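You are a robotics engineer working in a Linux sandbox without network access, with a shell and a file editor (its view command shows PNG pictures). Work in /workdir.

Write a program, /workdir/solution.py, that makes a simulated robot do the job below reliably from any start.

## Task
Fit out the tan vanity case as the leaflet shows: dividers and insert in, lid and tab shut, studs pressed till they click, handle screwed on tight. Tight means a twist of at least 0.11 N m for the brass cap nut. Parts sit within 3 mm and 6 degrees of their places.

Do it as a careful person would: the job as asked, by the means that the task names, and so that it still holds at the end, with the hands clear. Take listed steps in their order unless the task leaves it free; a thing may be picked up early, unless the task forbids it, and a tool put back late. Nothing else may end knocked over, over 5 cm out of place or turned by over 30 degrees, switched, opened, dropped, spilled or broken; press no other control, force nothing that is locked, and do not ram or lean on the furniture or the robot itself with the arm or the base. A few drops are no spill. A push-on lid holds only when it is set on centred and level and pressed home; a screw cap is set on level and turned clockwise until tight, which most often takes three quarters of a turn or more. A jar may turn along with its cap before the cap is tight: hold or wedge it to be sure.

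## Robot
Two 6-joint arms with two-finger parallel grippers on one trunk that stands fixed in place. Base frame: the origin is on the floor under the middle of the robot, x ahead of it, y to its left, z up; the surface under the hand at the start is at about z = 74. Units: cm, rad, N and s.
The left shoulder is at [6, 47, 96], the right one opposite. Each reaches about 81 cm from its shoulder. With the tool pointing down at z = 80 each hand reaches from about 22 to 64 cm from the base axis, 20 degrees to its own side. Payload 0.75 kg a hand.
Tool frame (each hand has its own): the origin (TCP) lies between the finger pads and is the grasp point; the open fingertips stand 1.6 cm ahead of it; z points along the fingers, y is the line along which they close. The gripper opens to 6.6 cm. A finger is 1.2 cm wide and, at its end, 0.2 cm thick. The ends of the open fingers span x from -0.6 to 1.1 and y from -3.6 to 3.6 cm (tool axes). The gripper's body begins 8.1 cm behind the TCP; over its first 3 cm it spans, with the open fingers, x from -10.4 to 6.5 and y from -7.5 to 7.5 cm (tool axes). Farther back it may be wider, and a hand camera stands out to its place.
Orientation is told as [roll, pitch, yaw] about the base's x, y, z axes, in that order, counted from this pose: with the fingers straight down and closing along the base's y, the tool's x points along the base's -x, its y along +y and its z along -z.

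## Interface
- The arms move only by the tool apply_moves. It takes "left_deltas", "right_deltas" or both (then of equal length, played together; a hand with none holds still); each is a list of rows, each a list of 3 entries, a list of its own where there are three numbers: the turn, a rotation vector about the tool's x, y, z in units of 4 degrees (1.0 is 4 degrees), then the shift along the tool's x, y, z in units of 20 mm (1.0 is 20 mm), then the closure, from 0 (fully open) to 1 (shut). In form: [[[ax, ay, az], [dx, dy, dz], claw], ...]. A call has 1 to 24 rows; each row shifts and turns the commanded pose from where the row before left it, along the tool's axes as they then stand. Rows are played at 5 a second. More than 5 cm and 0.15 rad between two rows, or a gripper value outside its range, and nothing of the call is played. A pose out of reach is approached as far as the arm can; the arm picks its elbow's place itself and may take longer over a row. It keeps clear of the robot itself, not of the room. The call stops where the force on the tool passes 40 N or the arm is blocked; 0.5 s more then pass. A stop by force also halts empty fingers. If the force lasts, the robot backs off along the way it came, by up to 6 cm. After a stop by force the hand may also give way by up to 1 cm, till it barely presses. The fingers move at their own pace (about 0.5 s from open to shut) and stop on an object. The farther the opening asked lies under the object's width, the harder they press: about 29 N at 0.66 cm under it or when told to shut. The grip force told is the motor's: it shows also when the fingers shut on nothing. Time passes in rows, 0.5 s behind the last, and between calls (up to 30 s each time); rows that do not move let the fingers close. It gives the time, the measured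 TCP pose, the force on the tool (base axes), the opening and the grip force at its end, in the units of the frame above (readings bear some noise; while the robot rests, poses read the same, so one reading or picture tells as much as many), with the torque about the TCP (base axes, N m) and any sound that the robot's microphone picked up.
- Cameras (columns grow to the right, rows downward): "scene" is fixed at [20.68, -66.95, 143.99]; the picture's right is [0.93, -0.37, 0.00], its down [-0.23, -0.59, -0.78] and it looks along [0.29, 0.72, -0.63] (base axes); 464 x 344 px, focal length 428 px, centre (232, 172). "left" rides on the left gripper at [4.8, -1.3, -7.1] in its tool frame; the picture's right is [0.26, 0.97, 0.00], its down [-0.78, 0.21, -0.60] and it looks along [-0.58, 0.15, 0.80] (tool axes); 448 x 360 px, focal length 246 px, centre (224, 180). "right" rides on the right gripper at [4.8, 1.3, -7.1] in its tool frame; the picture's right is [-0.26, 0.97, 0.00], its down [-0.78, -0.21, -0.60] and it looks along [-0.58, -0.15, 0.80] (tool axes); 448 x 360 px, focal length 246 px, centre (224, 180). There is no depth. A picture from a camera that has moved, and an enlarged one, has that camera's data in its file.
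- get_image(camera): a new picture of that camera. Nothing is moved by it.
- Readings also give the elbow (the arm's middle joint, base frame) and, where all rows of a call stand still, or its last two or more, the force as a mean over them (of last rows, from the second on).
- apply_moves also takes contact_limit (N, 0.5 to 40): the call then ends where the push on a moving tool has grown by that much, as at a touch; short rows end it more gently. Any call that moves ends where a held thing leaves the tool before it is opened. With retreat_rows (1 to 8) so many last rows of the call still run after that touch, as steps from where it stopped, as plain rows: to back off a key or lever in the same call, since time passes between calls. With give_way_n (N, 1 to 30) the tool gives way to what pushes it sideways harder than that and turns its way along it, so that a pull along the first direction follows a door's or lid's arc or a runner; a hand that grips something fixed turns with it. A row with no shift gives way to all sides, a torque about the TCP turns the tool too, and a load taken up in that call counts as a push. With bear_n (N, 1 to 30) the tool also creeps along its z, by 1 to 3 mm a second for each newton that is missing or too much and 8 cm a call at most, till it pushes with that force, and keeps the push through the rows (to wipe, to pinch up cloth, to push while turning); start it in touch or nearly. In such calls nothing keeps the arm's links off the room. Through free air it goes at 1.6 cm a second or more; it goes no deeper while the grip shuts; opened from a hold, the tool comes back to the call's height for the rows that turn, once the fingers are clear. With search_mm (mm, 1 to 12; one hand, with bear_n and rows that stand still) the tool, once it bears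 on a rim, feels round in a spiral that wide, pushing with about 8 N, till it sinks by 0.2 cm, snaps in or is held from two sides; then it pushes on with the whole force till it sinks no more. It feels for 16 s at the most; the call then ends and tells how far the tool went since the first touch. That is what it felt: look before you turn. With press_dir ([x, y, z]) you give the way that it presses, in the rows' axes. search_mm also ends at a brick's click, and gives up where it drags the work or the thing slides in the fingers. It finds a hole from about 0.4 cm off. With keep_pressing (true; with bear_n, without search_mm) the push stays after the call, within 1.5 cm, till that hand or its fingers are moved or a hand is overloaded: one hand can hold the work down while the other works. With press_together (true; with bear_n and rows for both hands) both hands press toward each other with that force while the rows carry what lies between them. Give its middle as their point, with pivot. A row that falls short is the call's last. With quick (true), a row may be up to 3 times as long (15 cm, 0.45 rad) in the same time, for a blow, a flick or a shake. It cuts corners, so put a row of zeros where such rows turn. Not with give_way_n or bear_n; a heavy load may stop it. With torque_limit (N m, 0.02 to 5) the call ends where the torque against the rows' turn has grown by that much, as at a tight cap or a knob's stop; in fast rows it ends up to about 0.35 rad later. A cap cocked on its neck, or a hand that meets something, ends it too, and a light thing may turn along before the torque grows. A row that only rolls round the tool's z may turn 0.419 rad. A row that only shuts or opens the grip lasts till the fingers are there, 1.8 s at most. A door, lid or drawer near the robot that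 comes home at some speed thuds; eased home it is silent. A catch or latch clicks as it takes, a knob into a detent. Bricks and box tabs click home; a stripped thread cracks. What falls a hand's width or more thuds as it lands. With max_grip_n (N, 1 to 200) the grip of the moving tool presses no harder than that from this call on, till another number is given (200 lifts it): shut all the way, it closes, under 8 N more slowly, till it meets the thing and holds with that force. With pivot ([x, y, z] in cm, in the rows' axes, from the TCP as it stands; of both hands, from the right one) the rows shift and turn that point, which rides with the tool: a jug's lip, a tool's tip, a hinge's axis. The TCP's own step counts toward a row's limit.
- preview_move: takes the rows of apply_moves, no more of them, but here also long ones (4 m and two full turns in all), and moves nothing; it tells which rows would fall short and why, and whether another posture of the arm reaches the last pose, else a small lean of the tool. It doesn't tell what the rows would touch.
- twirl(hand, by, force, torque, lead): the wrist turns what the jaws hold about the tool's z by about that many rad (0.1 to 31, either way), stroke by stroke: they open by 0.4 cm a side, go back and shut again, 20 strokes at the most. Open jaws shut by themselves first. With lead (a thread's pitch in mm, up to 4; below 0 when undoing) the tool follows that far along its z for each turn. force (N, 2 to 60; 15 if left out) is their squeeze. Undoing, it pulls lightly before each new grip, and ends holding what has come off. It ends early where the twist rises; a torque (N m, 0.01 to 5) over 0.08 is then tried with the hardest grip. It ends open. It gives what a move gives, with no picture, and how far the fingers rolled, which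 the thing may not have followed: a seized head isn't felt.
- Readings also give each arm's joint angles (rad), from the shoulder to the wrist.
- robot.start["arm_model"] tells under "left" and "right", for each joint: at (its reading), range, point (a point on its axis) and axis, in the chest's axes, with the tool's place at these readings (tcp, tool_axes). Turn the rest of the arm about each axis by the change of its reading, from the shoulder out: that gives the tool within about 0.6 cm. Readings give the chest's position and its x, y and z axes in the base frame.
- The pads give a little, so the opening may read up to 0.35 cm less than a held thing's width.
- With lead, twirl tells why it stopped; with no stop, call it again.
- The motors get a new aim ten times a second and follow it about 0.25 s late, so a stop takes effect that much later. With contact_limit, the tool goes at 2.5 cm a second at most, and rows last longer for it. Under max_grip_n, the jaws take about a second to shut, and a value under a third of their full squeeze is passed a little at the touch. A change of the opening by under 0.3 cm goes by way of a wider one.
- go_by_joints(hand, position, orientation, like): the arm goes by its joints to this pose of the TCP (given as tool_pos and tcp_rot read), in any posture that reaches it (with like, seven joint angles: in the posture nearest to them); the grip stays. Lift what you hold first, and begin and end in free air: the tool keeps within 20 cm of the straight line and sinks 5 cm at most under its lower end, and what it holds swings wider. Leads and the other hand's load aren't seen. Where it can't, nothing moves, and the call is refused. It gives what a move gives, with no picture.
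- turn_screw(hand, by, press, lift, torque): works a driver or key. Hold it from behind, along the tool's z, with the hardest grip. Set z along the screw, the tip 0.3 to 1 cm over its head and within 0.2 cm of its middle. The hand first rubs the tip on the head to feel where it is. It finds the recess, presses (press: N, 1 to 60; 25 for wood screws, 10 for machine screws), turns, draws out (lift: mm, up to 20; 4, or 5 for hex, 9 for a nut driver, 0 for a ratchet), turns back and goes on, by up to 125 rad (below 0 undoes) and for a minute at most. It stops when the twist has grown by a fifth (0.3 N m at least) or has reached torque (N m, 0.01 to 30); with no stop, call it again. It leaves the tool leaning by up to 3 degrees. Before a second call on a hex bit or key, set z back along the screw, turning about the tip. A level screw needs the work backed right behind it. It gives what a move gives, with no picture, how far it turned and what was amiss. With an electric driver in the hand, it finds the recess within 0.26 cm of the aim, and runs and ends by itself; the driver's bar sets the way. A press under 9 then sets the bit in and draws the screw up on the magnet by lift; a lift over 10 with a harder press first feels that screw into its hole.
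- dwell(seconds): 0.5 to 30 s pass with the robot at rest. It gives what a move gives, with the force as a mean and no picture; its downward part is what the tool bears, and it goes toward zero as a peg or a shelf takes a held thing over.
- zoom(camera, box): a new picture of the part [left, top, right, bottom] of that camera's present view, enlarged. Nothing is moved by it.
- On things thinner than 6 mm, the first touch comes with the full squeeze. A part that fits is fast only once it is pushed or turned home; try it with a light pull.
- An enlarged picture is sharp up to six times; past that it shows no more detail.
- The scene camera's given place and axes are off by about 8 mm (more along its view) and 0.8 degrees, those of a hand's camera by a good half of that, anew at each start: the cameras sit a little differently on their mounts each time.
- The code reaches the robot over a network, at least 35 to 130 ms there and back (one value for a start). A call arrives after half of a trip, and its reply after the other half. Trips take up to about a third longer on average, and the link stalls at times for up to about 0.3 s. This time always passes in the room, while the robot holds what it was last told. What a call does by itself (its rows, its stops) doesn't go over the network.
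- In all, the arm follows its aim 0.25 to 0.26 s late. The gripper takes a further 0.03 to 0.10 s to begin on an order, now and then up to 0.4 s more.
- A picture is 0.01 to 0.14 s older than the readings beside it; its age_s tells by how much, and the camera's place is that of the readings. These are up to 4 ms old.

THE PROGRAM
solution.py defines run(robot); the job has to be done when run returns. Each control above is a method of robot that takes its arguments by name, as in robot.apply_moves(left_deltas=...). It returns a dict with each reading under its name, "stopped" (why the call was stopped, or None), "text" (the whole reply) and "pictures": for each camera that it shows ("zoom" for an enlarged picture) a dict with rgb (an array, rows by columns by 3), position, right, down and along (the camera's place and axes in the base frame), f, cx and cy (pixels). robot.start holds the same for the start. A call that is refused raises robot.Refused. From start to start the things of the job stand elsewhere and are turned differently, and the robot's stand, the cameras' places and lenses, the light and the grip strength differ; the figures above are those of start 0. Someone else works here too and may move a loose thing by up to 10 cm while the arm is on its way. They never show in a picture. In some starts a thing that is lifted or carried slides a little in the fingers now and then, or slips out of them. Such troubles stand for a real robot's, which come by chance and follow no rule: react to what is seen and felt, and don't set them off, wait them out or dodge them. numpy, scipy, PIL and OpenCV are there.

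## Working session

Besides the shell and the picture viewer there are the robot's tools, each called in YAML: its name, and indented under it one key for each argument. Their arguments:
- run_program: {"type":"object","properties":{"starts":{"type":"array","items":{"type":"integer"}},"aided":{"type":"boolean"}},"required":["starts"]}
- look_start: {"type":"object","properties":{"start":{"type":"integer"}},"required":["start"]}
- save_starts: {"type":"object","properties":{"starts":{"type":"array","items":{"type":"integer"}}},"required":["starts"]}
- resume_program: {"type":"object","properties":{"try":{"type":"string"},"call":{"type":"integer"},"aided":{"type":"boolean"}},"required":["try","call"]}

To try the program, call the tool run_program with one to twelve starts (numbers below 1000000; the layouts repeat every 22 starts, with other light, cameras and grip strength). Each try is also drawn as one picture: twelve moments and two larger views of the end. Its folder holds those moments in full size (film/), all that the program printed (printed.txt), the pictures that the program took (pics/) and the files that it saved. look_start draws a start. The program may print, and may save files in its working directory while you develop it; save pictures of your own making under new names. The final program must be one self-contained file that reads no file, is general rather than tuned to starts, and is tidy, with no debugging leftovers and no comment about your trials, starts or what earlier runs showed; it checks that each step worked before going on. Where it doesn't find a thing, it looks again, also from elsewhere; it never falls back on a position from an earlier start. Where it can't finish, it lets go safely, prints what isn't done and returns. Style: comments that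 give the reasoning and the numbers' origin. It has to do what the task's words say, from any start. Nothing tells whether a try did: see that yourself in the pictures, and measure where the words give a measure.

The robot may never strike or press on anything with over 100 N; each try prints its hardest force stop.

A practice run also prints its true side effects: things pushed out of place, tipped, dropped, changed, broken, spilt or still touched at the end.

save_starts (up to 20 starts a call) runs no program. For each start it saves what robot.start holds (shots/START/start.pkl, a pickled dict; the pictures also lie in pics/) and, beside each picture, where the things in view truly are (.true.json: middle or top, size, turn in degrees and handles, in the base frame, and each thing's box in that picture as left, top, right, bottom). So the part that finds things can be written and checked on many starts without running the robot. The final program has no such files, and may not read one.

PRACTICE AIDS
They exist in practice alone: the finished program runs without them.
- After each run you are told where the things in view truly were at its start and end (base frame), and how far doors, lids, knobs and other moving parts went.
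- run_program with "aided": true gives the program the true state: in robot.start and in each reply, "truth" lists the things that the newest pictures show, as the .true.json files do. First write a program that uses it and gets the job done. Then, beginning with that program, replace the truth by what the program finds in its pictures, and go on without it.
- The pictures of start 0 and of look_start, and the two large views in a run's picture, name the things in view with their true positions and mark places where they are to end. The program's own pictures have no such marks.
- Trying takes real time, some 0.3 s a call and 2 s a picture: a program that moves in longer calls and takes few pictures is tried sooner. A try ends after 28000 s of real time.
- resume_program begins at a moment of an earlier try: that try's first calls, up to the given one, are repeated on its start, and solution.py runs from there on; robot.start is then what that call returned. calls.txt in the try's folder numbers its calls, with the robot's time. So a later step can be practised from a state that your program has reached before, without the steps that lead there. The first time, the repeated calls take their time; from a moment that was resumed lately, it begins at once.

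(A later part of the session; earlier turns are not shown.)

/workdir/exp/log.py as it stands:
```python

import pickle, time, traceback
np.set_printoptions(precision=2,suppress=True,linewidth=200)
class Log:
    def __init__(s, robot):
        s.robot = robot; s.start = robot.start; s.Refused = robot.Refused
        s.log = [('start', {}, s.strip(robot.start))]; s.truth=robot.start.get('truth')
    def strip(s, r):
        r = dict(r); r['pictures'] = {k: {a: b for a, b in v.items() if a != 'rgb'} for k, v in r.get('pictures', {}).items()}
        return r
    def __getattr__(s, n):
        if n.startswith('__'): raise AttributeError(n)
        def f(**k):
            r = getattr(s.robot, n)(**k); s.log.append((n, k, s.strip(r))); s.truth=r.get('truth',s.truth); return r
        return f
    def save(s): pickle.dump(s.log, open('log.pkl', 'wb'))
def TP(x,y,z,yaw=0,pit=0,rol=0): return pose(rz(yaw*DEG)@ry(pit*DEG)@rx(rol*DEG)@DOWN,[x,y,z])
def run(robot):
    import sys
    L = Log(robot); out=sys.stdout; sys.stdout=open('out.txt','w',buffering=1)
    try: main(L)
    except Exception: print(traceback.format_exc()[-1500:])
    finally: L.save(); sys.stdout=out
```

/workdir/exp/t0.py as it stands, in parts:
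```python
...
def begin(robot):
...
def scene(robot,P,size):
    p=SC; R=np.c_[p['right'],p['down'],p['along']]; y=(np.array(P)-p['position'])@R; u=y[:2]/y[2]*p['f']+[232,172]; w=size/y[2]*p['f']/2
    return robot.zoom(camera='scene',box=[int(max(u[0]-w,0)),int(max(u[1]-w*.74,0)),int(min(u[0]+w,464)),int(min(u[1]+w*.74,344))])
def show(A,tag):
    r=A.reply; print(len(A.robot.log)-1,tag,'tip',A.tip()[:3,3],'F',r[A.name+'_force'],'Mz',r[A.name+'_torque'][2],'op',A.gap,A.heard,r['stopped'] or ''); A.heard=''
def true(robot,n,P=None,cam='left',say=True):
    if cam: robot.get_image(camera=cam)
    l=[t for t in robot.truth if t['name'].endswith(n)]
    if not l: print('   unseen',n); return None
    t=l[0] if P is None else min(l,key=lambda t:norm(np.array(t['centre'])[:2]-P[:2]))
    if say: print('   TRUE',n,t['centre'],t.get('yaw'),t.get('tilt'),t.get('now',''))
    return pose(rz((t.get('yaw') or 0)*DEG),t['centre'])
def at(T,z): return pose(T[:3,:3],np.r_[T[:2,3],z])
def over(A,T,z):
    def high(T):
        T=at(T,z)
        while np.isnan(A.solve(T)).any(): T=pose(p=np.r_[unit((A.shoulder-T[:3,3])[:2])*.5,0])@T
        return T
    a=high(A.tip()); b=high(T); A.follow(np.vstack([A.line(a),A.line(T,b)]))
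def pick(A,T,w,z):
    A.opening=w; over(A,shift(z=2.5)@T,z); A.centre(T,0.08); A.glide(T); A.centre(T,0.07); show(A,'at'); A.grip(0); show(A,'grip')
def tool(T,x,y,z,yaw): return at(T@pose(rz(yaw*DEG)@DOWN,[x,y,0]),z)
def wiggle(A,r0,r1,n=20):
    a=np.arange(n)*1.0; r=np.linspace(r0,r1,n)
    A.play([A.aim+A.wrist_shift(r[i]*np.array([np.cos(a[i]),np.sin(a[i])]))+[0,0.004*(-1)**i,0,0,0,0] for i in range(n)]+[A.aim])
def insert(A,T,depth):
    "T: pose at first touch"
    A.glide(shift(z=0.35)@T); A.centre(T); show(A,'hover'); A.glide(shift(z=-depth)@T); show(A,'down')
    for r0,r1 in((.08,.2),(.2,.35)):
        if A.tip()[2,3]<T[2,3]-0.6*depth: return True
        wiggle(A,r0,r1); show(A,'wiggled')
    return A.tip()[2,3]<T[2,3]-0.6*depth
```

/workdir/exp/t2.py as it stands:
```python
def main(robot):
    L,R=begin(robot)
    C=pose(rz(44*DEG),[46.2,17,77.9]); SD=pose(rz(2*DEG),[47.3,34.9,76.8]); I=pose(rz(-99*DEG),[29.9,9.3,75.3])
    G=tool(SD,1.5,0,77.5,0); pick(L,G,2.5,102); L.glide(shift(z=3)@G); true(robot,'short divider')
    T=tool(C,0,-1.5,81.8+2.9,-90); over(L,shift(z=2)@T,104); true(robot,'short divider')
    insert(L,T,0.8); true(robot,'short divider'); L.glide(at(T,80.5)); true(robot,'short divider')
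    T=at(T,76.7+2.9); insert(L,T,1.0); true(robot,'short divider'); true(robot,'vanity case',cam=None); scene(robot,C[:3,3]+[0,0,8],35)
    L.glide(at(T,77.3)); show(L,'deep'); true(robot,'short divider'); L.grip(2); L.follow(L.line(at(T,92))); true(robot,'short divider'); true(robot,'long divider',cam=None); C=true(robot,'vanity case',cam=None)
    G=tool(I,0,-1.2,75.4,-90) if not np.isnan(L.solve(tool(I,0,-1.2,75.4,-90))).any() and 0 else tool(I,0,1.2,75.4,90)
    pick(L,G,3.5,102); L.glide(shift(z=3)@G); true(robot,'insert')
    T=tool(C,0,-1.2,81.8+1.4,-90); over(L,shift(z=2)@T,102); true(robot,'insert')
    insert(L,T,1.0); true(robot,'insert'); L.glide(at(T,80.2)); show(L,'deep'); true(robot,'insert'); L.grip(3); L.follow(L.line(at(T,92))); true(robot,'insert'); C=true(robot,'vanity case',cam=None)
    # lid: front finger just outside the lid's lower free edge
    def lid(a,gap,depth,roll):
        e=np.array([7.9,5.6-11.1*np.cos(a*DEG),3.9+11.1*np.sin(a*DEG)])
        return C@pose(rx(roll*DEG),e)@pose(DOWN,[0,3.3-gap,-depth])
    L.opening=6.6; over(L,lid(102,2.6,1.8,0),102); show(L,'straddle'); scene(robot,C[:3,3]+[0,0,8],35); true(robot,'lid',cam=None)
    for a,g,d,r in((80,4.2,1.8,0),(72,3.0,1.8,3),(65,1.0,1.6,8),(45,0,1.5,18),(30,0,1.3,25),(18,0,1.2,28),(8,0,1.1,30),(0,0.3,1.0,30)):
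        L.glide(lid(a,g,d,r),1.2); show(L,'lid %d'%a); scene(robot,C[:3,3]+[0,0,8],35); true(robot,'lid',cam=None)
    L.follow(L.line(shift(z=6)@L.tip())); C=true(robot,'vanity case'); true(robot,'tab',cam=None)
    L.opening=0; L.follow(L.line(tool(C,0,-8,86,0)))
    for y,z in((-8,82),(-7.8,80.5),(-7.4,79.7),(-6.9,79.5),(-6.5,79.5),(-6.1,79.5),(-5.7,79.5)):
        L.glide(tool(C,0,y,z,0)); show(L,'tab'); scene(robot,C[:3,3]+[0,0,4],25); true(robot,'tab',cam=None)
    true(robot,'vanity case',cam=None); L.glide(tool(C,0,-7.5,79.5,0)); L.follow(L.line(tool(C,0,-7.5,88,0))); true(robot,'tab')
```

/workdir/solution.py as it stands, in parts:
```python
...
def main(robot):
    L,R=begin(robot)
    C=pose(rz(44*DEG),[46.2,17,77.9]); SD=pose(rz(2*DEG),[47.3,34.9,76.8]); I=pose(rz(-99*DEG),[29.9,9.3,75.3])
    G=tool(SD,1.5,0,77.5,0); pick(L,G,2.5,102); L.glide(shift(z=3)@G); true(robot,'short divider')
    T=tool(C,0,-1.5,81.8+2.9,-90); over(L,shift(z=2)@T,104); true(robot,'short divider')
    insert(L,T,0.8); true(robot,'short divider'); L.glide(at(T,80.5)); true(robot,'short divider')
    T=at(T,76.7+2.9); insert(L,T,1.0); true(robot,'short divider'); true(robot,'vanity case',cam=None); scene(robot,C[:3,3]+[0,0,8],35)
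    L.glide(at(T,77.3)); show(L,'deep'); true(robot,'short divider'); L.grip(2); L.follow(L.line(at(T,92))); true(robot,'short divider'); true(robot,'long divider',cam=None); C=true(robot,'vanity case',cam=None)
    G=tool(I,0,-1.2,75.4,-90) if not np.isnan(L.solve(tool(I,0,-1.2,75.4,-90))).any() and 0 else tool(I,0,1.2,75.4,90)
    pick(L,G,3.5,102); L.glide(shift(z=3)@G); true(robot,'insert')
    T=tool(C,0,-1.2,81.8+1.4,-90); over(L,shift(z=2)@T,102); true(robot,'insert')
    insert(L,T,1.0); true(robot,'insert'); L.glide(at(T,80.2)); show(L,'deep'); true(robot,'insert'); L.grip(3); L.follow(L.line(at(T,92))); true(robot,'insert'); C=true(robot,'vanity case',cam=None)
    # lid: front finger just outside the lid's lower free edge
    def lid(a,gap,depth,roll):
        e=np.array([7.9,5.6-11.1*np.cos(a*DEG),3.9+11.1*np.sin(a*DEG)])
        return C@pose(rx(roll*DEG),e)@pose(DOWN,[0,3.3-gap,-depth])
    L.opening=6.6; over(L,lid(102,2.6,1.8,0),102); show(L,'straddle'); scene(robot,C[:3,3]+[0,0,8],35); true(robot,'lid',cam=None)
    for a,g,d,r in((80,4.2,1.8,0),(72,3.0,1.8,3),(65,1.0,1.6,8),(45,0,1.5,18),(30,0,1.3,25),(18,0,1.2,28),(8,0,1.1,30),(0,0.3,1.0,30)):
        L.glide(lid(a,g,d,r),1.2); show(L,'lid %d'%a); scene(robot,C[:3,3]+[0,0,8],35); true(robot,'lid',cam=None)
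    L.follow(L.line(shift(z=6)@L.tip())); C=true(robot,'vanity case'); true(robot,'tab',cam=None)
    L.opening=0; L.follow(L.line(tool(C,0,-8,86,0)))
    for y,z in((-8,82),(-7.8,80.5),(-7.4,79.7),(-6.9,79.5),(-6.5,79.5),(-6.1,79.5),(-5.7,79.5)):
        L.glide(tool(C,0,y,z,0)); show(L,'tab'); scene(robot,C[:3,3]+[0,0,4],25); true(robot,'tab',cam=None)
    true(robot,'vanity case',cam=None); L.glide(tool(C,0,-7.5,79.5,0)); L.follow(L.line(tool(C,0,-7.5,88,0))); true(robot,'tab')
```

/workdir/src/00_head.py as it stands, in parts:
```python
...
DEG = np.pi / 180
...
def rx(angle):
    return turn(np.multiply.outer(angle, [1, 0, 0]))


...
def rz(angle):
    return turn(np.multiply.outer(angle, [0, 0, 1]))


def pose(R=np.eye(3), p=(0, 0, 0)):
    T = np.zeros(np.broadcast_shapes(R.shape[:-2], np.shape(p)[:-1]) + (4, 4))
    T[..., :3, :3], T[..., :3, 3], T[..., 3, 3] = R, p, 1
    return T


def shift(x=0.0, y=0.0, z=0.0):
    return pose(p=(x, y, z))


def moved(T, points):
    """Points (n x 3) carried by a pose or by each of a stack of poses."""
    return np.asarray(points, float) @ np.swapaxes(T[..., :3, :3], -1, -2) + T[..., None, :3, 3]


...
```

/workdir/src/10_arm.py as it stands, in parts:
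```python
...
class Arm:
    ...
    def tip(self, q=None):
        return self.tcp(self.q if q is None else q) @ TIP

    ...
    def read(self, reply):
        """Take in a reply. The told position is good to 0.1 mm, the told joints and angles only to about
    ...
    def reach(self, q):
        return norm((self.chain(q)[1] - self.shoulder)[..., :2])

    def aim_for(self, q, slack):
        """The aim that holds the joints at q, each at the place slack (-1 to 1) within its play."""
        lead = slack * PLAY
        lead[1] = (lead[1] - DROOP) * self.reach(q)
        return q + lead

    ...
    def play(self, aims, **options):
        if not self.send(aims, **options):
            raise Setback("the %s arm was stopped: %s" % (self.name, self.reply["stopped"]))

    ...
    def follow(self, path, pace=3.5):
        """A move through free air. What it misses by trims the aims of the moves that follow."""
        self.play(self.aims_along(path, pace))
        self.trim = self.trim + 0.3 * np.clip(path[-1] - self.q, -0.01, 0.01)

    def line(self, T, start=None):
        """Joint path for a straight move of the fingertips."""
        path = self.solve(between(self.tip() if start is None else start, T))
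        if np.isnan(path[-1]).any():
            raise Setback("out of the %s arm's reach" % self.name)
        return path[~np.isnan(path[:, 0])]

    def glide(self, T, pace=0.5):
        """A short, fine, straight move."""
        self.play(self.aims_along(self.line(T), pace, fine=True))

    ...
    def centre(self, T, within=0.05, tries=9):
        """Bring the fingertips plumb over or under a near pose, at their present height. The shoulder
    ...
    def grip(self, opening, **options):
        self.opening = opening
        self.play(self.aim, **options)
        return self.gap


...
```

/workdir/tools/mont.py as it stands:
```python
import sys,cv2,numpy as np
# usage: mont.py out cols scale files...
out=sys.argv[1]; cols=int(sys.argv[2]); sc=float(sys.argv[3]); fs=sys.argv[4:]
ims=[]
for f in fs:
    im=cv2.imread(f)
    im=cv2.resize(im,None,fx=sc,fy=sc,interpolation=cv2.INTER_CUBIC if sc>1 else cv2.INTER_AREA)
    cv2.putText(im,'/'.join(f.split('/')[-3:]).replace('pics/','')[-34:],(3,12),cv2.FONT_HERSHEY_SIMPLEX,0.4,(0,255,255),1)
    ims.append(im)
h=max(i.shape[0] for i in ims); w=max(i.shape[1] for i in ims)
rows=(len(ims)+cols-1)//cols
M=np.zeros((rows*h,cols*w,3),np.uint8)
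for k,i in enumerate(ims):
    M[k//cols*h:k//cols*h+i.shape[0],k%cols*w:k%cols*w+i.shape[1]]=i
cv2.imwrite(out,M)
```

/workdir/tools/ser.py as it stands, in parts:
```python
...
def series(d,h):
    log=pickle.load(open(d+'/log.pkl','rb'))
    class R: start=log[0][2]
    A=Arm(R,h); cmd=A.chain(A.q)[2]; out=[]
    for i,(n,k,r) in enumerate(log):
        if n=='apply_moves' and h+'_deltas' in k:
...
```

```bash
cd /workdir && python - <<'E'
s=open('tools/ser.py').read()
s=s.replace("    class R: start=log[0][2]\n","    class R: start=log[0][2]\n    if h not in R.start['pictures']: R.start['pictures'][h]=[r['pictures'][h] for n,k,r in log if h in r['pictures']][0]\n")
open('tools/ser.py','w').write(s)
s=open('exp/t2.py').read()
a=s.index("    G=tool(SD"); b=s.index("    # lid:")
s=s[:a]+s[b:]
open('exp/t3.py','w').write(s)
E
python tools/ser.py runs/016_start5 left 14 23 | sed 's/  */ /g'; cat src/00_head.py src/10_arm.py exp/log.py exp/t0.py exp/t3.py > solution.py
```

```text
14 long
16 daim [ -7.3 3.2 27.8 0.2 -48.2 5.2] dq [ -6.0 0.1 35.2 -0.1 -53.8 7.1] daim mm [ 1.9 3.9 -9.8] d mm [ 1.1 3.3 -10.4]
17 daim [ 0.5 -0.3 -9.2 4.4 4.6 -5.0] dq [-0.1 0.5 0.0 2.6 -2.2 -0.2] daim mm [ 1.8 -1.1 2.8] d mm [ 0.4 -0.5 -0.3]
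18 daim [ 0.4 -0.2 -3.1 2.8 3.8 -2.2] dq [ 0.3 0.5 -1.5 2.3 5.3 -7.0] daim mm [ 0.1 -0.8 1.0] d mm [-0.7 -0.6 0.2]
19 daim [ 0.2 0.4 0.7 1.4 -4.4 3.2] dq [-0.5 0.4 -1.0 1.6 -2.1 5.0] daim mm [ 0.7 -0.4 -0.4] d mm [ 0.7 -0.1 0.1]
20 daim [ 5.8 15.3 18.3 -8.2 -25.6 -5.4] dq [ 0.6 0.9 7.9 -3.4 -23.9 -2.8] daim mm [ -1.8 -1.1 -13.3] d mm [ 2.6 0.5 -2.9]
21 long
22 long
```

resume_program:
  try: "015_start5"
  call: 54
  aided: true

```text
start 5: the program ran to its end; ended at 80 s after 13 calls; force stops 0; side effects: vc case lid is still touched; picture: runs/017_start5/film.png
truly, at the start (base frame, cm): tan vanity case middle [44.9, 18.1, 77.9], turned 84.0 degrees; long divider middle [47.1, 39.4, 76.8], turned 2.0 degrees; short divider middle [47.3, 35.0, 76.8], turned 2.0 degrees; cream jewellery insert middle [30.6, 9.2, 75.3], turned -100.0 degrees; leather handle middle [30.7, 29.3, 75.5], turned -60.0 degrees; brass handle collar middle [58.9, 6.9, 74.3], turned -120.0 degrees; brass handle collar middle [36.9, -14.5, 75.3], turned -136.0 degrees; brass cap nut middle [45.6, -12.4, 76.0], turned -23.0 degrees; brass cap nut middle [59.3, -21.5, 75.0], turned -102.0 degrees; brass corner stud middle [63.3, -13.0, 74.8], turned 66.0 degrees; brass corner stud middle [39.9, -0.3, 74.8], turned 6.0 degrees; brass corner stud middle [26.4, -3.8, 74.8], turned -98.0 degrees; brass corner stud middle [42.5, 5.5, 74.8], turned 170.0 degrees; closing tab middle [35.7, 19.1, 94.7], turned to 85.0 degrees (shut 0.0, open 100.0); vanity case lid middle [37.4, 19.0, 87.1], turned to 102.0 degrees (shut 0.0, open 102.0); divider stand middle [47.2, 37.2, 75.0], turned -88.0 degrees
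truly, at the end (base frame, cm): tan vanity case middle [46.2, 17.0, 77.9], turned 44.0 degrees; long divider middle [46.2, 17.0, 76.7], turned 44.0 degrees; short divider middle [47.3, 34.9, 76.8], turned 2.0 degrees; cream jewellery insert middle [29.9, 9.3, 75.3], turned -99.0 degrees; leather handle middle [30.7, 29.3, 75.5], turned -60.0 degrees; brass handle collar middle [58.9, 6.9, 74.3], turned -120.0 degrees; brass handle collar middle [36.9, -14.5, 75.3], turned -136.0 degrees; brass cap nut middle [45.6, -12.4, 76.0], turned -23.0 degrees; brass cap nut middle [59.3, -21.5, 75.0], turned -102.0 degrees; brass corner stud middle [63.3, -13.0, 74.8], turned 66.0 degrees; brass corner stud middle [39.9, -0.3, 74.8], turned 6.0 degrees; brass corner stud middle [26.4, -3.8, 74.8], turned -98.0 degrees; brass corner stud middle [42.5, 5.5, 74.8], turned 170.0 degrees; closing tab middle [44.5, 18.8, 94.8], turned to 84.6 degrees (shut 0.0, open 100.0); vanity case lid middle [43.0, 20.4, 87.4], turned to 72.8 degrees (shut 0.0, open 102.0); divider stand middle [47.2, 37.0, 75.0], turned -88.0 degrees
truly, parts that move: closing tab turns from 0 (shut) to 100 (open) degrees: 85 at the start, 84.6 to 85 on the way, 84.6 at the end; vanity case lid turns from 0 (shut) to 102 (open) degrees: 102 at the start, 72.8 to 102 on the way, 72.8 at the end
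```

```bash
cd /workdir && tools/out; python tools/mont.py tmp/m.png 6 0.5 $(ls -d runs/* | tail -1)/pics/*zoom.png
```

```text
4 straddle tip [45.55 28.75 90.31] F [0.6, -0.5, 2.8] Mz -0.02 op 6.6 
 TRUE lid [41.0, 22.4, 87.1] None None 102.0
6 lid 80 tip [49.95 24.72 90.61] F [-7.6, 4.3, -1.0] Mz 0.01 op 6.6 
 TRUE lid [42.2, 21.2, 87.4] None None 84.9
8 lid 72 tip [50.07 24.22 90.6 ] F [-8.1, 4.9, -1.7] Mz 0.0 op 6.6 
 TRUE lid [42.3, 21.0, 87.4] None None 82.1
10 lid 65 tip [49.62 24.94 90.58] F [-5.4, 3.3, -0.9] Mz 0.04 op 6.6 
 TRUE lid [42.4, 21.0, 87.4] None None 82.1
12 lid 45 tip [50.88 23.46 89.06] F [-10.4, 6.8, -1.3] Mz -0.01 op 6.6 
 TRUE lid [43.0, 20.4, 87.4] None None 72.8
Traceback (most recent call last):
 File "solution.py", line 320, in run
 try: main(L)
 ~~~~^^^
 File "solution.py", line 377, in main
 L.glide(lid(a,g,d,r),1.2); show(L,'lid %d'%a); scene(robot,C[:3,3]+[0,0,8],35); true(robot,'lid',cam=None)
 ~~~~~~~^^^^^^^^^^^^^^^^^^
 File "solution.py", line 252, in glide
 self.play(self.aims_along(self.line(T), pace, fine=True))
 ~~~~~~~~~^^^
 File "solution.py", line 247, in line
 raise Setback("out of the %s arm's reach" % self.name)
<run_path>.Setback: out of the left arm's reach
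```

```bash
cd /workdir && python - <<'E'
s=open('exp/t3.py').read()
s=s.replace("((80,4.2,1.8,0),(72,3.0,1.8,3),(65,1.0,1.6,8),(45,0,1.5,18),(30,0,1.3,25),(18,0,1.2,28),(8,0,1.1,30),(0,0.3,1.0,30))","((75,4.6,1.8,0),(65,4.2,1.8,0),(55,3.6,1.8,0),(45,2.5,1.6,0),(35,1,1.3,0),(25,0,0.9,0),(18,0,0.6,0),(12,0.5,0,0))")
s=s.replace("tool(C,0,-8,86,0))","tool(C,0,-8,86,0)@pose(rx(-.15)))").replace("L.glide(tool(C,0,y,z,0))","L.glide(tool(C,0,y,z,0)@pose(rx(-.05)))").replace("tool(C,0,-7.5,88,0)","tool(C,0,-7.5,86,0)@pose(rx(-.15))")
open('exp/t3.py','w').write(s)
E
cat src/00_head.py src/10_arm.py exp/log.py exp/t0.py exp/t3.py > solution.py;  timeout 60 python tools/fake.py 5 2>&1| grep -v TRUE | tail -4
```

```text
30 tab tip [51.36 17.42 79.51] F [0.7, 0.7, -0.3] Mz 0.01 op 0.0  
32 tab tip [50.98 17.46 79.48] F [0.7, 0.7, -0.3] Mz 0.01 op 0.0  
34 tab tip [50.56 17.5  79.51] F [0.7, 0.7, -0.3] Mz 0.01 op 0.0  
23.599999999999984
```

```bash
cd /workdir && sed -i 's/rx(-.15)/rx(.15)/g; s/rx(-.05)/rx(.03)/g; s/((-8,82),(-7.8,80.5),(-7.4,79.7),(-6.9,79.5),(-6.5,79.5),(-6.1,79.5),(-5.7,79.5))/((-7.6,82.5),(-7.2,81.5),(-6.9,81),(-6.6,80.8),(-6.4,80.8))/; s/-7.5,79.5,0))/-7.5,81,0))/' exp/t3.py; cat src/00_head.py src/10_arm.py exp/log.py exp/t0.py exp/t3.py > solution.py
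```

```text
(no output)
```

resume_program:
  try: "015_start5"
  call: 54
  aided: true

```text
start 5: the program ran to its end; ended at 96 s after 37 calls; force stops 0; side effects: none; picture: runs/018_start5/film.png
truly, at the start (base frame, cm): tan vanity case middle [44.9, 18.1, 77.9], turned 84.0 degrees; long divider middle [47.1, 39.4, 76.8], turned 2.0 degrees; short divider middle [47.3, 35.0, 76.8], turned 2.0 degrees; cream jewellery insert middle [30.6, 9.2, 75.3], turned -100.0 degrees; leather handle middle [30.7, 29.3, 75.5], turned -60.0 degrees; brass handle collar middle [58.9, 6.9, 74.3], turned -120.0 degrees; brass handle collar middle [36.9, -14.5, 75.3], turned -136.0 degrees; brass cap nut middle [45.6, -12.4, 76.0], turned -23.0 degrees; brass cap nut middle [59.3, -21.5, 75.0], turned -102.0 degrees; brass corner stud middle [63.3, -13.0, 74.8], turned 66.0 degrees; brass corner stud middle [39.9, -0.3, 74.8], turned 6.0 degrees; brass corner stud middle [26.4, -3.8, 74.8], turned -98.0 degrees; brass corner stud middle [42.5, 5.5, 74.8], turned 170.0 degrees; closing tab middle [35.7, 19.1, 94.7], turned to 85.0 degrees (shut 0.0, open 100.0); vanity case lid middle [37.4, 19.0, 87.1], turned to 102.0 degrees (shut 0.0, open 102.0); divider stand middle [47.2, 37.2, 75.0], turned -88.0 degrees
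truly, at the end (base frame, cm): tan vanity case middle [45.9, 17.3, 77.9], turned 44.0 degrees; short divider middle [47.3, 34.9, 76.8], turned 2.0 degrees; cream jewellery insert middle [29.8, 9.3, 75.3], turned -98.0 degrees; leather handle middle [30.7, 29.3, 75.5], turned -60.0 degrees; brass handle collar middle [58.9, 6.9, 74.3], turned -120.0 degrees; brass handle collar middle [36.9, -14.5, 75.3], turned -136.0 degrees; brass cap nut middle [45.6, -12.4, 76.0], turned -23.0 degrees; brass cap nut middle [59.3, -21.5, 75.0], turned -102.0 degrees; brass corner stud middle [63.3, -13.0, 74.8], turned 66.0 degrees; brass corner stud middle [39.9, -0.3, 74.8], turned 6.0 degrees; brass corner stud middle [26.4, -3.8, 74.8], turned -98.0 degrees; brass corner stud middle [42.5, 5.5, 74.8], turned 170.0 degrees; closing tab middle [50.4, 12.6, 81.0], turned to 23.2 degrees (shut 0.0, open 100.0); vanity case lid middle [45.9, 17.3, 82.5], turned to -0.0 degrees (shut 0.0, open 102.0); fittings board middle [46.0, -10.2, 74.5], turned -84.0 degrees; divider stand middle [47.2, 37.0, 75.0], turned -88.0 degrees
truly, parts that move: closing tab turns from 0 (shut) to 100 (open) degrees: 85 at the start, 23.2 to 85 on the way, 23.2 at the end; vanity case lid turns from 0 (shut) to 102 (open) degrees: 102 at the start, -0 to 102 on the way, -0 at the end
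```

```bash
cd /workdir && tools/out; python tools/mont.py tmp/m.png 5 0.7 $(ls -d runs/* | tail -1)/pics/*zoom.png
```

```text
4 straddle tip [45.55 28.76 90.28] F [0.6, -0.4, 2.8] Mz -0.02 op 6.6 
 TRUE lid [41.0, 22.4, 87.1] None None 102.0
6 lid 75 tip [50.88 23.66 90.29] F [-7.7, 4.3, -0.9] Mz 0.04 op 6.6 
 TRUE lid [42.8, 20.5, 87.4] None None 75.1
8 lid 65 tip [51.86 22.47 90.1 ] F [-8.4, 5.0, -2.0] Mz 0.0 op 6.6 
 TRUE lid [43.9, 19.3, 86.9] None None 57.9
10 lid 55 tip [52.59 21.78 89.11] F [-8.2, 4.7, -1.4] Mz 0.03 op 6.6 thud 
 TRUE lid [46.2, 17.0, 82.5] None None -0.0
12 lid 45 tip [52.89 21.48 88.05] F [-7.7, 5.2, -0.1] Mz -0.03 op 6.6 
 TRUE lid [46.2, 17.0, 82.5] None None -0.0
14 lid 35 tip [52.83 21.49 87.18] F [11.9, -5.5, -1.1] Mz -0.03 op 6.6 
 TRUE lid [46.2, 17.0, 82.5] None None -0.0
16 lid 25 tip [52.66 21.54 85.4 ] F [-0.8, 1.0, 1.4] Mz -0.05 op 6.6 
 TRUE lid [46.2, 17.0, 82.5] None None -0.0
18 lid 18 tip [52.97 21.38 84.54] F [-7.9, 3.9, -0.3] Mz 0.01 op 6.6 
 TRUE lid [46.2, 17.0, 82.5] None None -0.0
20 lid 12 tip [53.62 20.89 84.12] F [-8.5, 4.7, -0.6] Mz 0.01 op 6.6 
 TRUE lid [46.2, 17.0, 82.5] None None -0.0
 TRUE vanity case [46.2, 17.0, 77.9] 44.0 0 
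 TRUE tab [51.5, 11.4, 82.6] None None 83.3
25 tab tip [51.72 11.44 82.7 ] F [-9.5, 7.7, -0.1] Mz 0.0 op 0.0 
 TRUE tab [51.5, 11.4, 82.4] None None 77.2
27 tab tip [51.29 11.72 82.13] F [-2.1, 2.5, -1.7] Mz -0.01 op 0.0 
 TRUE tab [51.3, 11.6, 81.7] None None 55.7
29 tab tip [50.92 11.91 80.85] F [11.4, -7.5, -2.6] Mz -0.06 op 0.0 
 TRUE tab [50.7, 12.2, 81.0] None None 23.5
31 tab tip [50.85 12.08 80.88] F [13.3, -8.9, -0.7] Mz -0.03 op 0.0 
 TRUE tab [50.6, 12.3, 81.0] None None 23.3
33 tab tip [50.67 12.31 80.93] F [11.7, -9.2, -1.2] Mz 0.0 op 0.0 
 TRUE tab [50.4, 12.6, 81.0] None None 23.2
 TRUE vanity case [45.9, 17.3, 77.9] 44.0 0 
 TRUE tab [50.4, 12.6, 81.0] None None 23.2
```

View /workdir/tmp/m.png

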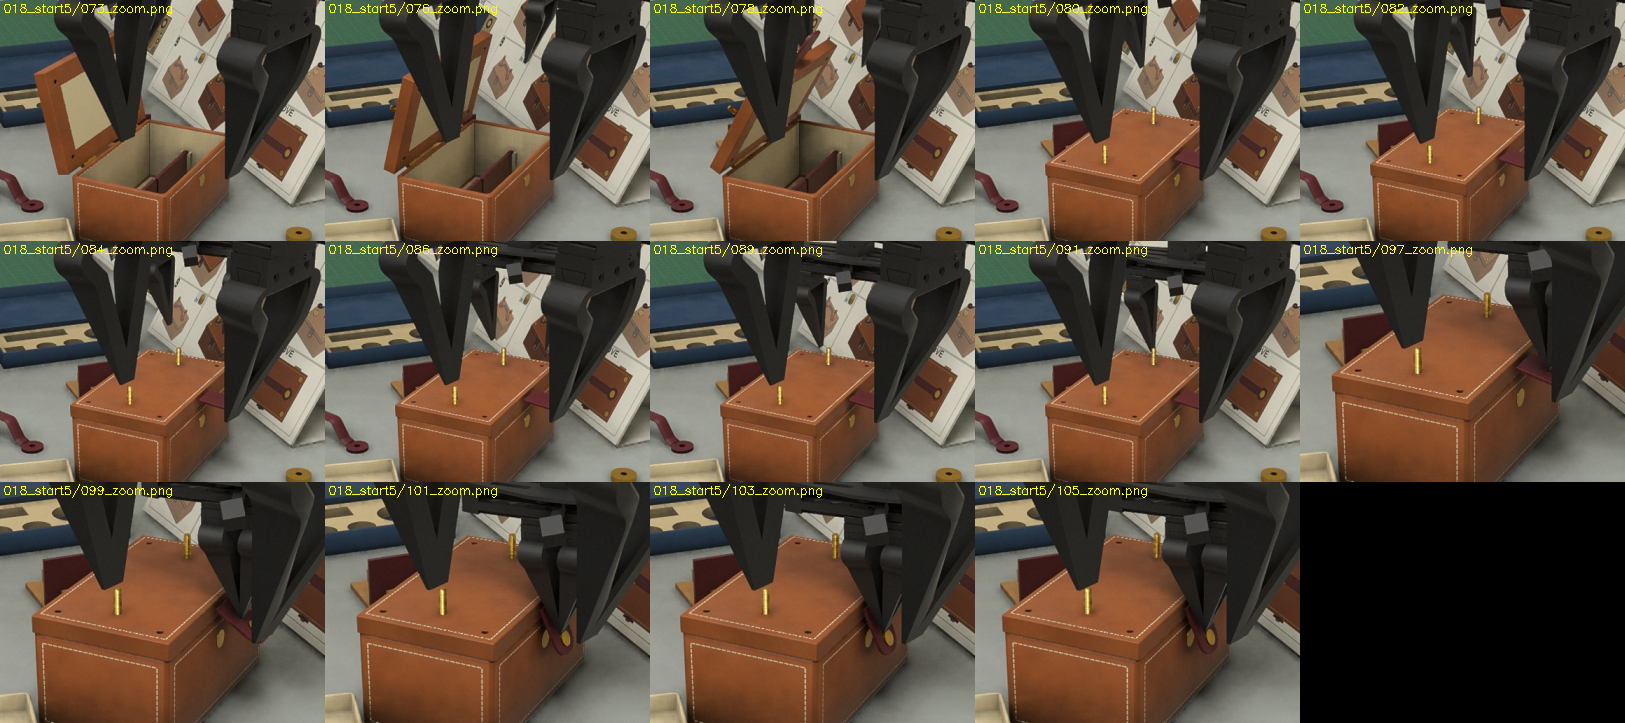

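```bash
cd /workdir && python - <<'E'
s=open('exp/t0.py').read()
s=s[:s.index('def insert')]+'''def insert(A,T,depth):
    "T: pose at first touch"
    A.glide(shift(z=0.3)@T); A.centre(T); show(A,'hover')
    def down(d):
        a=A.aim_for(A.q,np.r_[0,1,0,0,0,0])-A.aim_for(A.q,np.r_[0,A.slack[1],0,0,0,0]); A.slack[1]=1
        a[1]+=d/A.reach(A.q); A.play([A.aim+a/2,A.aim+a])
    down(A.tip()[2,3]-T[2,3]+depth); show(A,'down')
    for r0,r1 in((.08,.25),(.25,.45)):
        if A.tip()[2,3]<T[2,3]-0.5*depth: return True
        wiggle(A,r0,r1); show(A,'wiggled')
    return A.tip()[2,3]<T[2,3]-0.5*depth
def aim_at(A,name,T,P):
    A.glide(shift(z=0.8)@T); H=true(A.robot,name,P); d=P[:2]-H[:2,3]+(A.tip()-T)[:2,3]; print('   want',P[:2],'corr',d); return shift(*d)@T
'''
open('exp/t0.py','w').write(s)
E
cat > exp/t4.py <<'E'
def main(robot):
    L,R=begin(robot); R.follow(R.line(TP(36,-44,104,10)))
    C=pose(rz(44*DEG),[45.9,17.3,77.9]); L.opening=0
    L.follow(L.line(tool(C,0,-7.5,81,0))); L.glide(tool(C,0,0.5,81,0),1); L.glide(tool(C,0,-1,81,0),1); C=true(robot,'vanity case')
    for y in (-8,-7.2,-6.7,-6.4,-6.1,-5.8,-5.4):
        L.glide(tool(C,0,y,79.6,0)@pose(rx(-.46))); show(L,'tab'); scene(robot,C[:3,3]+[0,0,4],25); true(robot,'tab',cam=None); true(robot,'vanity case',cam=None)
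    L.glide(tool(C,0,-7.5,79.6,0)@pose(rx(-.46))); L.follow(L.line(tool(C,0,-7.5,88,0))); C=true(robot,'vanity case')
    for P,h in(([42.5,5.5],(-7.5,-4)),([39.9,-0.3],(-7.5,4))):
        G=TP(*P,74.7,-50); pick(L,G,2.6,90); L.glide(shift(z=2)@G)
        H=moved(C,[[*h,5.3]])[0]; T=TP(*H[:2],83.2+0.7,-50); over(L,shift(z=2)@T,89); T=aim_at(L,'stud',T,H)
        ok=insert(L,T,0.45); scene(robot,H,8); true(robot,'stud',H,cam=None)
        for i in range(8 if ok else 0):
            L.play([L.aim+[0,.012,.004,0,0,0]]*3); show(L,'press'); true(robot,'stud',H)
        L.grip(2.6); L.follow(L.line(at(T,89))); true(robot,'stud',H); C=true(robot,'vanity case',cam=None)
E
cat src/00_head.py src/10_arm.py exp/log.py exp/t0.py exp/t4.py > solution.py;  timeout 60 python tools/fake.py 5 2>&1| grep -v TRUE | tail -4
```

```text
                              ~~~~~~~~~^^^
  File "/workdir/solution.py", line 247, in line
    raise Setback("out of the %s arm's reach" % self.name)
solution.Setback: out of the left arm's reach
```

resume_program:
  try: "018_start5"
  call: 91
  aided: true

```text
start 5: the program ran to its end; ended at 105 s after 8 calls; force stops 0; side effects: none; picture: runs/019_start5/film.png
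truly, at the start (base frame, cm): tan vanity case middle [44.9, 18.1, 77.9], turned 84.0 degrees; long divider middle [47.1, 39.4, 76.8], turned 2.0 degrees; short divider middle [47.3, 35.0, 76.8], turned 2.0 degrees; cream jewellery insert middle [30.6, 9.2, 75.3], turned -100.0 degrees; leather handle middle [30.7, 29.3, 75.5], turned -60.0 degrees; brass handle collar middle [58.9, 6.9, 74.3], turned -120.0 degrees; brass handle collar middle [36.9, -14.5, 75.3], turned -136.0 degrees; brass cap nut middle [45.6, -12.4, 76.0], turned -23.0 degrees; brass cap nut middle [59.3, -21.5, 75.0], turned -102.0 degrees; brass corner stud middle [63.3, -13.0, 74.8], turned 66.0 degrees; brass corner stud middle [39.9, -0.3, 74.8], turned 6.0 degrees; brass corner stud middle [26.4, -3.8, 74.8], turned -98.0 degrees; brass corner stud middle [42.5, 5.5, 74.8], turned 170.0 degrees; closing tab middle [35.7, 19.1, 94.7], turned to 85.0 degrees (shut 0.0, open 100.0); vanity case lid middle [37.4, 19.0, 87.1], turned to 102.0 degrees (shut 0.0, open 102.0); divider stand middle [47.2, 37.2, 75.0], turned -88.0 degrees
truly, at the end (base frame, cm): tan vanity case middle [41.1, 22.3, 77.9], turned 43.0 degrees; cream jewellery insert middle [28.0, 9.7, 75.3], turned -87.0 degrees; leather handle middle [30.5, 29.6, 75.5], turned -61.0 degrees; brass handle collar middle [58.9, 6.9, 74.3], turned -120.0 degrees; brass handle collar middle [36.9, -14.5, 75.3], turned -136.0 degrees; brass cap nut middle [45.6, -12.4, 76.0], turned -23.0 degrees; brass cap nut middle [59.3, -21.5, 75.0], turned -102.0 degrees; brass corner stud middle [63.3, -13.0, 74.8], turned 66.0 degrees; brass corner stud middle [39.9, -0.3, 74.8], turned 6.0 degrees; brass corner stud middle [26.4, -3.8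, 74.8], turned -98.0 degrees; brass corner stud middle [42.5, 5.5, 74.8], turned 170.0 degrees; closing tab middle [45.5, 17.6, 80.9], turned to 20.2 degrees (shut 0.0, open 100.0); vanity case lid middle [41.1, 22.3, 82.5], turned to -0.0 degrees (shut 0.0, open 102.0); fittings board middle [46.0, -10.2, 74.5], turned -84.0 degrees; leaflet middle [69.9, 35.0, 87.3], turned -87.0 degrees; roller base middle [41.2, -48.0, 78.0], turned -90.0 degrees
truly, parts that move: closing tab turns from 0 (shut) to 100 (open) degrees: 85 at the start, 20.2 to 85 on the way, 20.2 at the end; vanity case lid turns from 0 (shut) to 102 (open) degrees: 102 at the start, -0 to 102 on the way, -0 at the end
```

```bash
cd /workdir && tools/out; tail -2 runs/018_start5/calls.txt
```

```text
 TRUE vanity case [41.1, 22.3, 77.9] 43.0 0 
Traceback (most recent call last):
 File "solution.py", line 320, in run
 try: main(L)
 ~~~~^^^
 File "solution.py", line 379, in main
 L.glide(tool(C,0,y,79.6,0)@pose(rx(-.46))); show(L,'tab'); scene(robot,C[:3,3]+[0,0,4],25); true(robot,'tab',cam=None); true(robot,'vanity case',cam=None)
 ~~~~~~~^^^^^^^^^^^^^^^^^^^^^^^^^^^^^^^^^^^
 File "solution.py", line 252, in glide
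 self.play(self.aims_along(self.line(T), pace, fine=True))
 ~~~~~~~~~^^^
 File "solution.py", line 247, in line
 raise Setback("out of the %s arm's reach" % self.name)
<run_path>.Setback: out of the left arm's reach

90 95.9 s apply_moves
91 96.0 s get_image
```

```bash
cd /workdir && python - <<'E'
s=open('exp/t4.py').read()
s=s.replace("; R.follow(R.line(TP(36,-44,104,10)))","").replace("pose(rz(44*DEG),[45.9,17.3,77.9])","pose(rz(43*DEG),[41.1,22.3,77.9])")
s=s.replace("    L.follow(L.line(tool(C,0,-7.5,81,0))); L.glide(tool(C,0,0.5,81,0),1); L.glide(tool(C,0,-1,81,0),1); C=true(robot,'vanity case')\n","")
s=s.replace("(-8,-7.2,-6.7,-6.4,-6.1,-5.8,-5.4)","(-7.7,-7.1,-6.7,-6.4,-6.1,-5.8,-5.4)").replace("-.46","-.40").replace("; L.follow(L.line(tool(C,0,-7.5,88,0))); C=true(robot,'vanity case')","; L.follow(L.line(tool(C,0,-7.5,88,0))); C=true(robot,'vanity case')")
open('exp/t4.py','w').write(s)
E
cat src/00_head.py src/10_arm.py exp/log.py exp/t0.py exp/t4.py > solution.py;  timeout 60 python tools/fake.py 5 2>&1| grep -v TRUE | tail -4
```

```text
69 press tip [36.22 18.11 79.81] F [0.7, 0.7, -0.3] Mz 0.01 op 0.0  
71 press tip [35.97 18.34 79.22] F [0.7, 0.7, -0.3] Mz 0.01 op 0.0  
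73 press tip [35.68 18.62 78.64] F [0.7, 0.7, -0.3] Mz 0.01 op 0.0  
73.05000000000021
```

resume_program:
  try: "019_start5"
  call: 99
  aided: true

```text
start 5: the program ran to its end; ended at 155 s after 49 calls; force stops 1, the hardest at 41 N; side effects: vc stud3 is still touched; vc case lid is still touched; picture: runs/020_start5/film.png
truly, at the start (base frame, cm): tan vanity case middle [44.9, 18.1, 77.9], turned 84.0 degrees; long divider middle [47.1, 39.4, 76.8], turned 2.0 degrees; short divider middle [47.3, 35.0, 76.8], turned 2.0 degrees; cream jewellery insert middle [30.6, 9.2, 75.3], turned -100.0 degrees; leather handle middle [30.7, 29.3, 75.5], turned -60.0 degrees; brass handle collar middle [58.9, 6.9, 74.3], turned -120.0 degrees; brass handle collar middle [36.9, -14.5, 75.3], turned -136.0 degrees; brass cap nut middle [45.6, -12.4, 76.0], turned -23.0 degrees; brass cap nut middle [59.3, -21.5, 75.0], turned -102.0 degrees; brass corner stud middle [63.3, -13.0, 74.8], turned 66.0 degrees; brass corner stud middle [39.9, -0.3, 74.8], turned 6.0 degrees; brass corner stud middle [26.4, -3.8, 74.8], turned -98.0 degrees; brass corner stud middle [42.5, 5.5, 74.8], turned 170.0 degrees; closing tab middle [35.7, 19.1, 94.7], turned to 85.0 degrees (shut 0.0, open 100.0); vanity case lid middle [37.4, 19.0, 87.1], turned to 102.0 degrees (shut 0.0, open 102.0); divider stand middle [47.2, 37.2, 75.0], turned -88.0 degrees
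truly, at the end (base frame, cm): tan vanity case middle [40.5, 22.8, 77.9], turned 42.0 degrees; cream jewellery insert middle [28.0, 9.7, 75.3], turned -87.0 degrees; leather handle middle [30.0, 30.2, 75.5], turned -62.0 degrees; brass handle collar middle [58.9, 6.9, 74.3], turned -120.0 degrees; brass handle collar middle [36.9, -14.5, 75.3], turned -136.0 degrees; brass cap nut middle [45.6, -12.4, 76.0], turned -23.0 degrees; brass cap nut middle [59.3, -21.5, 75.0], turned -102.0 degrees; brass corner stud middle [63.3, -13.0, 74.8], turned 66.0 degrees; brass corner stud middle [39.9, -0.3, 74.8], turned 6.0 degrees; brass corner stud middle [26.4, -3.8, 74.8], turned -98.0 degrees; brass corner stud middle [37.8, 14.7, 83.5], turned 170.0 degrees; closing tab middle [44.4, 18.6, 80.8], turned to 0.0 degrees (shut 0.0, open 100.0); vanity case lid middle [40.5, 22.8, 82.5], turned to -0.0 degrees (shut 0.0, open 102.0); fittings board middle [46.0, -10.2, 74.5], turned -84.0 degrees; roller base middle [41.2, -48.0, 78.0], turned -90.0 degrees; roller cheek middle [43.5, -35.5, 76.3], turned -90.0 degrees
truly, parts that move: closing tab turns from 0 (shut) to 100 (open) degrees: 85 at the start, 0 to 85 on the way, 0 at the end; vanity case lid turns from 0 (shut) to 102 (open) degrees: 102 at the start, -0 to 102 on the way, -0 at the end
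```

```bash
cd /workdir && tools/out
```

```text
4 tab tip [45.92 17.01 78.38] F [-10.6, 7.3, 1.3] Mz -0.01 op 0.0 
 TRUE tab [45.4, 17.8, 80.9] None None 13.8
 TRUE vanity case [41.1, 22.3, 77.9] 43.0 0 
6 tab tip [46.15 16.85 79.96] F [10.8, -7.6, -2.5] Mz 0.01 op 0.0 
 TRUE tab [45.4, 17.8, 80.9] None None 13.8
 TRUE vanity case [41.1, 22.3, 77.9] 43.0 0 
8 tab tip [45.52 17.37 79.6 ] F [11.7, -9.1, -2.1] Mz -0.01 op 0.0 
 TRUE tab [45.2, 17.9, 80.8] None None 8.9
 TRUE vanity case [41.1, 22.3, 77.9] 43.0 0 
10 tab tip [45.55 17.56 79.62] F [9.9, -7.3, -2.8] Mz 0.01 op 0.0 click 
 TRUE tab [45.0, 18.1, 80.8] None None 0.1
 TRUE vanity case [41.1, 22.3, 77.9] 43.0 0 
12 tab tip [45.22 17.95 79.59] F [12.1, -7.8, -2.9] Mz -0.02 op 0.0 
 TRUE tab [45.0, 18.1, 80.8] None None 0.0
 TRUE vanity case [41.1, 22.3, 77.9] 43.0 0 
14 tab tip [45.15 17.98 79.6 ] F [12.7, -10.3, -2.8] Mz -0.01 op 0.0 
 TRUE tab [45.0, 18.2, 80.8] None None -0.0
 TRUE vanity case [41.0, 22.3, 77.9] 43.0 0 
16 tab tip [44.75 18.31 79.74] F [12.4, -8.8, -1.6] Mz 0.06 op 0.0 
 TRUE tab [44.6, 18.5, 80.8] None None -0.0
 TRUE vanity case [40.7, 22.7, 77.9] 43.0 0 
 TRUE vanity case [40.6, 22.7, 77.9] 43.0 0 
25 at tip [42.53 5.49 74.82] F [-2.2, 1.2, 2.0] Mz 0.0 op 2.61 
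26 grip tip [42.6 5.39 74.83] F [-2.1, 2.5, 1.0] Mz -0.04 op 1.25 
 TRUE stud [37.6, 14.8, 84.7] 170.0 1 
 want [37.84 14.66] corr [0.13 0.04]
33 hover tip [38.01 14.67 84.17] F [-2.0, 0.8, 0.7] Mz 0.03 op 1.25 
34 down tip [37.96 14.72 83.98] F [-2.7, 1.9, 7.8] Mz -0.01 op 1.25 
35 wiggled tip [38.07 14.68 83.64] F [0.1, 0.3, 2.0] Mz -0.07 op 1.25 
 TRUE stud [37.9, 14.7, 83.7] 169.0 1 
37 press tip [37.96 14.69 83.39] F [1.7, -2.4, 7.5] Mz -0.04 op 1.25 snap 
 TRUE stud [37.8, 14.7, 83.5] 169.0 1 
39 press tip [37.97 14.7 83.39] F [2.9, -2.6, 15.6] Mz -0.06 op 1.25 
 TRUE stud [37.8, 14.7, 83.5] 170.0 1 
41 press tip [37.97 14.71 83.37] F [0.6, 0.2, 20.0] Mz -0.04 op 1.25 
 TRUE stud [37.8, 14.7, 83.5] 170.0 0 
43 press tip [37.97 14.72 83.36] F [-0.9, 0.4, 26.1] Mz -0.06 op 1.25 
 TRUE stud [37.8, 14.7, 83.5] 170.0 0 
45 press tip [37.98 14.72 83.34] F [0.2, -0.2, 33.3] Mz -0.08 op 1.25 
 TRUE stud [37.8, 14.7, 83.5] 170.0 0 
47 press tip [37.98 14.72 83.34] F [-3.6, 3.2, 38.2] Mz -0.05 op 1.25 
 TRUE stud [37.8, 14.7, 83.5] 170.0 0 
Traceback (most recent call last):
 File "solution.py", line 320, in run
 try: main(L)
 ~~~~^^^
 File "solution.py", line 385, in main
 L.play([L.aim+[0,.012,.004,0,0,0]]*3); show(L,'press'); true(robot,'stud',H)
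 ~~~~~~^^^^^^^^^^^^^^^^^^^^^^^^^^^^^^^
 File "solution.py", line 220, in play
 raise Setback("the %s arm was stopped: %s" % (self.name, self.reply["stopped"]))
<run_path>.Setback: the left arm was stopped: stopped in row 2 (left hand): the force on the tool passed its limit at 41 N (the readings are from after the stop); the commanded pose is now the measured one
```

```bash
cd /workdir && cat > exp/t5.py <<'E'
def main(robot):
    L,R=begin(robot); L.grip(2.6); L.follow(L.line(at(L.tip(),90))); L.follow(L.line(TP(42,35,92,-20)))
    C=pose(rz(42*DEG),[40.5,22.8,77.9])
    for P,Q,w in(((36.9,-14.5,75.15),(37,4,74.15),4.2),((45.6,-12.4,75.7),(41,5.5,74.7),3)):
        pick(R,TP(*P,45,-15),w,90); R.glide(shift(z=2)@R.tip()); T=TP(*Q,57,-15); over(R,shift(z=1.5)@T,84); R.glide(T); show(R,'put'); R.grip(w); R.follow(R.line(shift(-2,-3,8)@T))
    R.follow(R.line(TP(36,-20,95,40))); R.follow(R.line(TP(36,-44,104,10)))
    for G,x in((TP(58.9,6.9,74.33,-37,-28),6),(TP(37,4,74.15,-50),-6)):
        pick(L,G,4.2,90); L.glide(shift(z=2)@G); H=moved(C,[[x,0,5.3]])[0]; T=pose(G[:3,:3],[*H[:2],85.2+L.tip()[2,3]*0+G[2,3]-74]); over(L,shift(z=2)@T,89); T=aim_at(L,'collar',T,H)
        ok=insert(L,T,0.6); L.glide(shift(z=-1.5)@T); L.grip(4); L.follow(L.line(at(T,89))); true(robot,'collar',H)
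    Hd=pose(rz(-62*DEG),[30,30.2,75.5]); G=tool(Hd,0,0,76.0,0); pick(L,G,3,90); L.glide(shift(z=2)@G)
    C=true(robot,'vanity case',cam='scene'); T=tool(C,0,0,85.2+2,0); over(L,shift(z=2)@T,91); T=aim_at(L,'handle',T,C[:3,3]); insert(L,T,0.6); scene(robot,C[:3,3]+[0,0,6],20); true(robot,'handle',cam=None)
    L.glide(shift(z=-1.2)@T); show(L,'deep'); L.grip(3); L.follow(L.line(at(T,91))); true(robot,'handle')
    G=TP(41,5.5,74.7,-50); over(L,shift(z=6)@G,91); N=true(robot,'nut',G[:3,3]); G=TP(*N[:2,3],74.7,-50); pick(L,G,3,84); L.glide(shift(z=2)@G)
    C=true(robot,'vanity case',cam='scene'); H=moved(C,[[-6,0,5.3]])[0]; T=TP(*H[:2],85.2+.7,100); over(L,shift(z=2)@T,91); T=aim_at(L,'nut',T,H); insert(L,T,0.3); scene(robot,H+[0,0,2],8); true(robot,'nut',H,cam=None)
    for i in range(10):
        L.play([L.aim-[0,0,0,0,0,.12*k] for k in(1,2,3,4)]); show(L,'turn'); true(robot,'nut',H)
    scene(robot,H+[0,0,2],8)
E
cat src/00_head.py src/10_arm.py exp/log.py exp/t0.py exp/t5.py > solution.py;  timeout 60 python tools/fake.py 5 2>&1| grep -v TRUE | tail -7
```

```text
    ~~~~~~~^^^^^^^^^^^^^^^^
  File "/workdir/solution.py", line 252, in glide
    self.play(self.aims_along(self.line(T), pace, fine=True))
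                              ~~~~~~~~~^^^
  File "/workdir/solution.py", line 247, in line
    raise Setback("out of the %s arm's reach" % self.name)
solution.Setback: out of the left arm's reach
```

resume_program:
  try: "020_start5"
  call: 137
  aided: true

```text
start 5: the program ran to its end; ended at 330 s after 137 calls; force stops 0; side effects: vc nut0 is still touched; picture: runs/021_start5/film.png
truly, at the start (base frame, cm): tan vanity case middle [44.9, 18.1, 77.9], turned 84.0 degrees; long divider middle [47.1, 39.4, 76.8], turned 2.0 degrees; short divider middle [47.3, 35.0, 76.8], turned 2.0 degrees; cream jewellery insert middle [30.6, 9.2, 75.3], turned -100.0 degrees; leather handle middle [30.7, 29.3, 75.5], turned -60.0 degrees; brass handle collar middle [58.9, 6.9, 74.3], turned -120.0 degrees; brass handle collar middle [36.9, -14.5, 75.3], turned -136.0 degrees; brass cap nut middle [45.6, -12.4, 76.0], turned -23.0 degrees; brass cap nut middle [59.3, -21.5, 75.0], turned -102.0 degrees; brass corner stud middle [63.3, -13.0, 74.8], turned 66.0 degrees; brass corner stud middle [39.9, -0.3, 74.8], turned 6.0 degrees; brass corner stud middle [26.4, -3.8, 74.8], turned -98.0 degrees; brass corner stud middle [42.5, 5.5, 74.8], turned 170.0 degrees; closing tab middle [35.7, 19.1, 94.7], turned to 85.0 degrees (shut 0.0, open 100.0); vanity case lid middle [37.4, 19.0, 87.1], turned to 102.0 degrees (shut 0.0, open 102.0); divider stand middle [47.2, 37.2, 75.0], turned -88.0 degrees
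truly, at the end (base frame, cm): tan vanity case middle [40.4, 23.1, 77.9], turned 41.0 degrees; cream jewellery insert middle [27.9, 9.6, 75.3], turned -87.0 degrees; leather handle middle [40.2, 23.1, 86.4], turned 41.0 degrees; brass handle collar middle [46.0, 27.3, 84.5], turned -92.0 degrees; brass handle collar middle [35.9, 19.2, 83.6], turned -121.0 degrees; brass cap nut middle [35.8, 19.2, 85.8], turned -139.0 degrees; brass cap nut middle [59.3, -21.5, 75.0], turned -102.0 degrees; brass corner stud middle [63.3, -13.0, 74.8], turned 66.0 degrees; brass corner stud middle [39.9, -0.3, 74.8], turned 6.0 degrees; brass corner stud middle [26.4, -3.8, 74.8], turned -98.0 degrees; brass corner stud middle [37.4, 15.1, 83.5], turned 168.0 degrees; vanity case lid middle [40.4, 23.1, 82.5], turned to -0.0 degrees (shut 0.0, open 102.0); closing tab middle [44.1, 18.8, 80.8], turned to 0.0 degrees (shut 0.0, open 100.0); brown oil bottle middle [30.8, 48.3, 77.3], turned -90.0 degrees; roller base middle [41.2, -48.0, 78.0], turned -90.0 degrees; roller cheek middle [43.5, -35.5, 76.3], turned -90.0 degrees
truly, parts that move: closing tab turns from 0 (shut) to 100 (open) degrees: 85 at the start, 0 to 85 on the way, 0 at the end; vanity case lid turns from 0 (shut) to 102 (open) degrees: 102 at the start, -0 to 102 on the way, -0 at the end
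```

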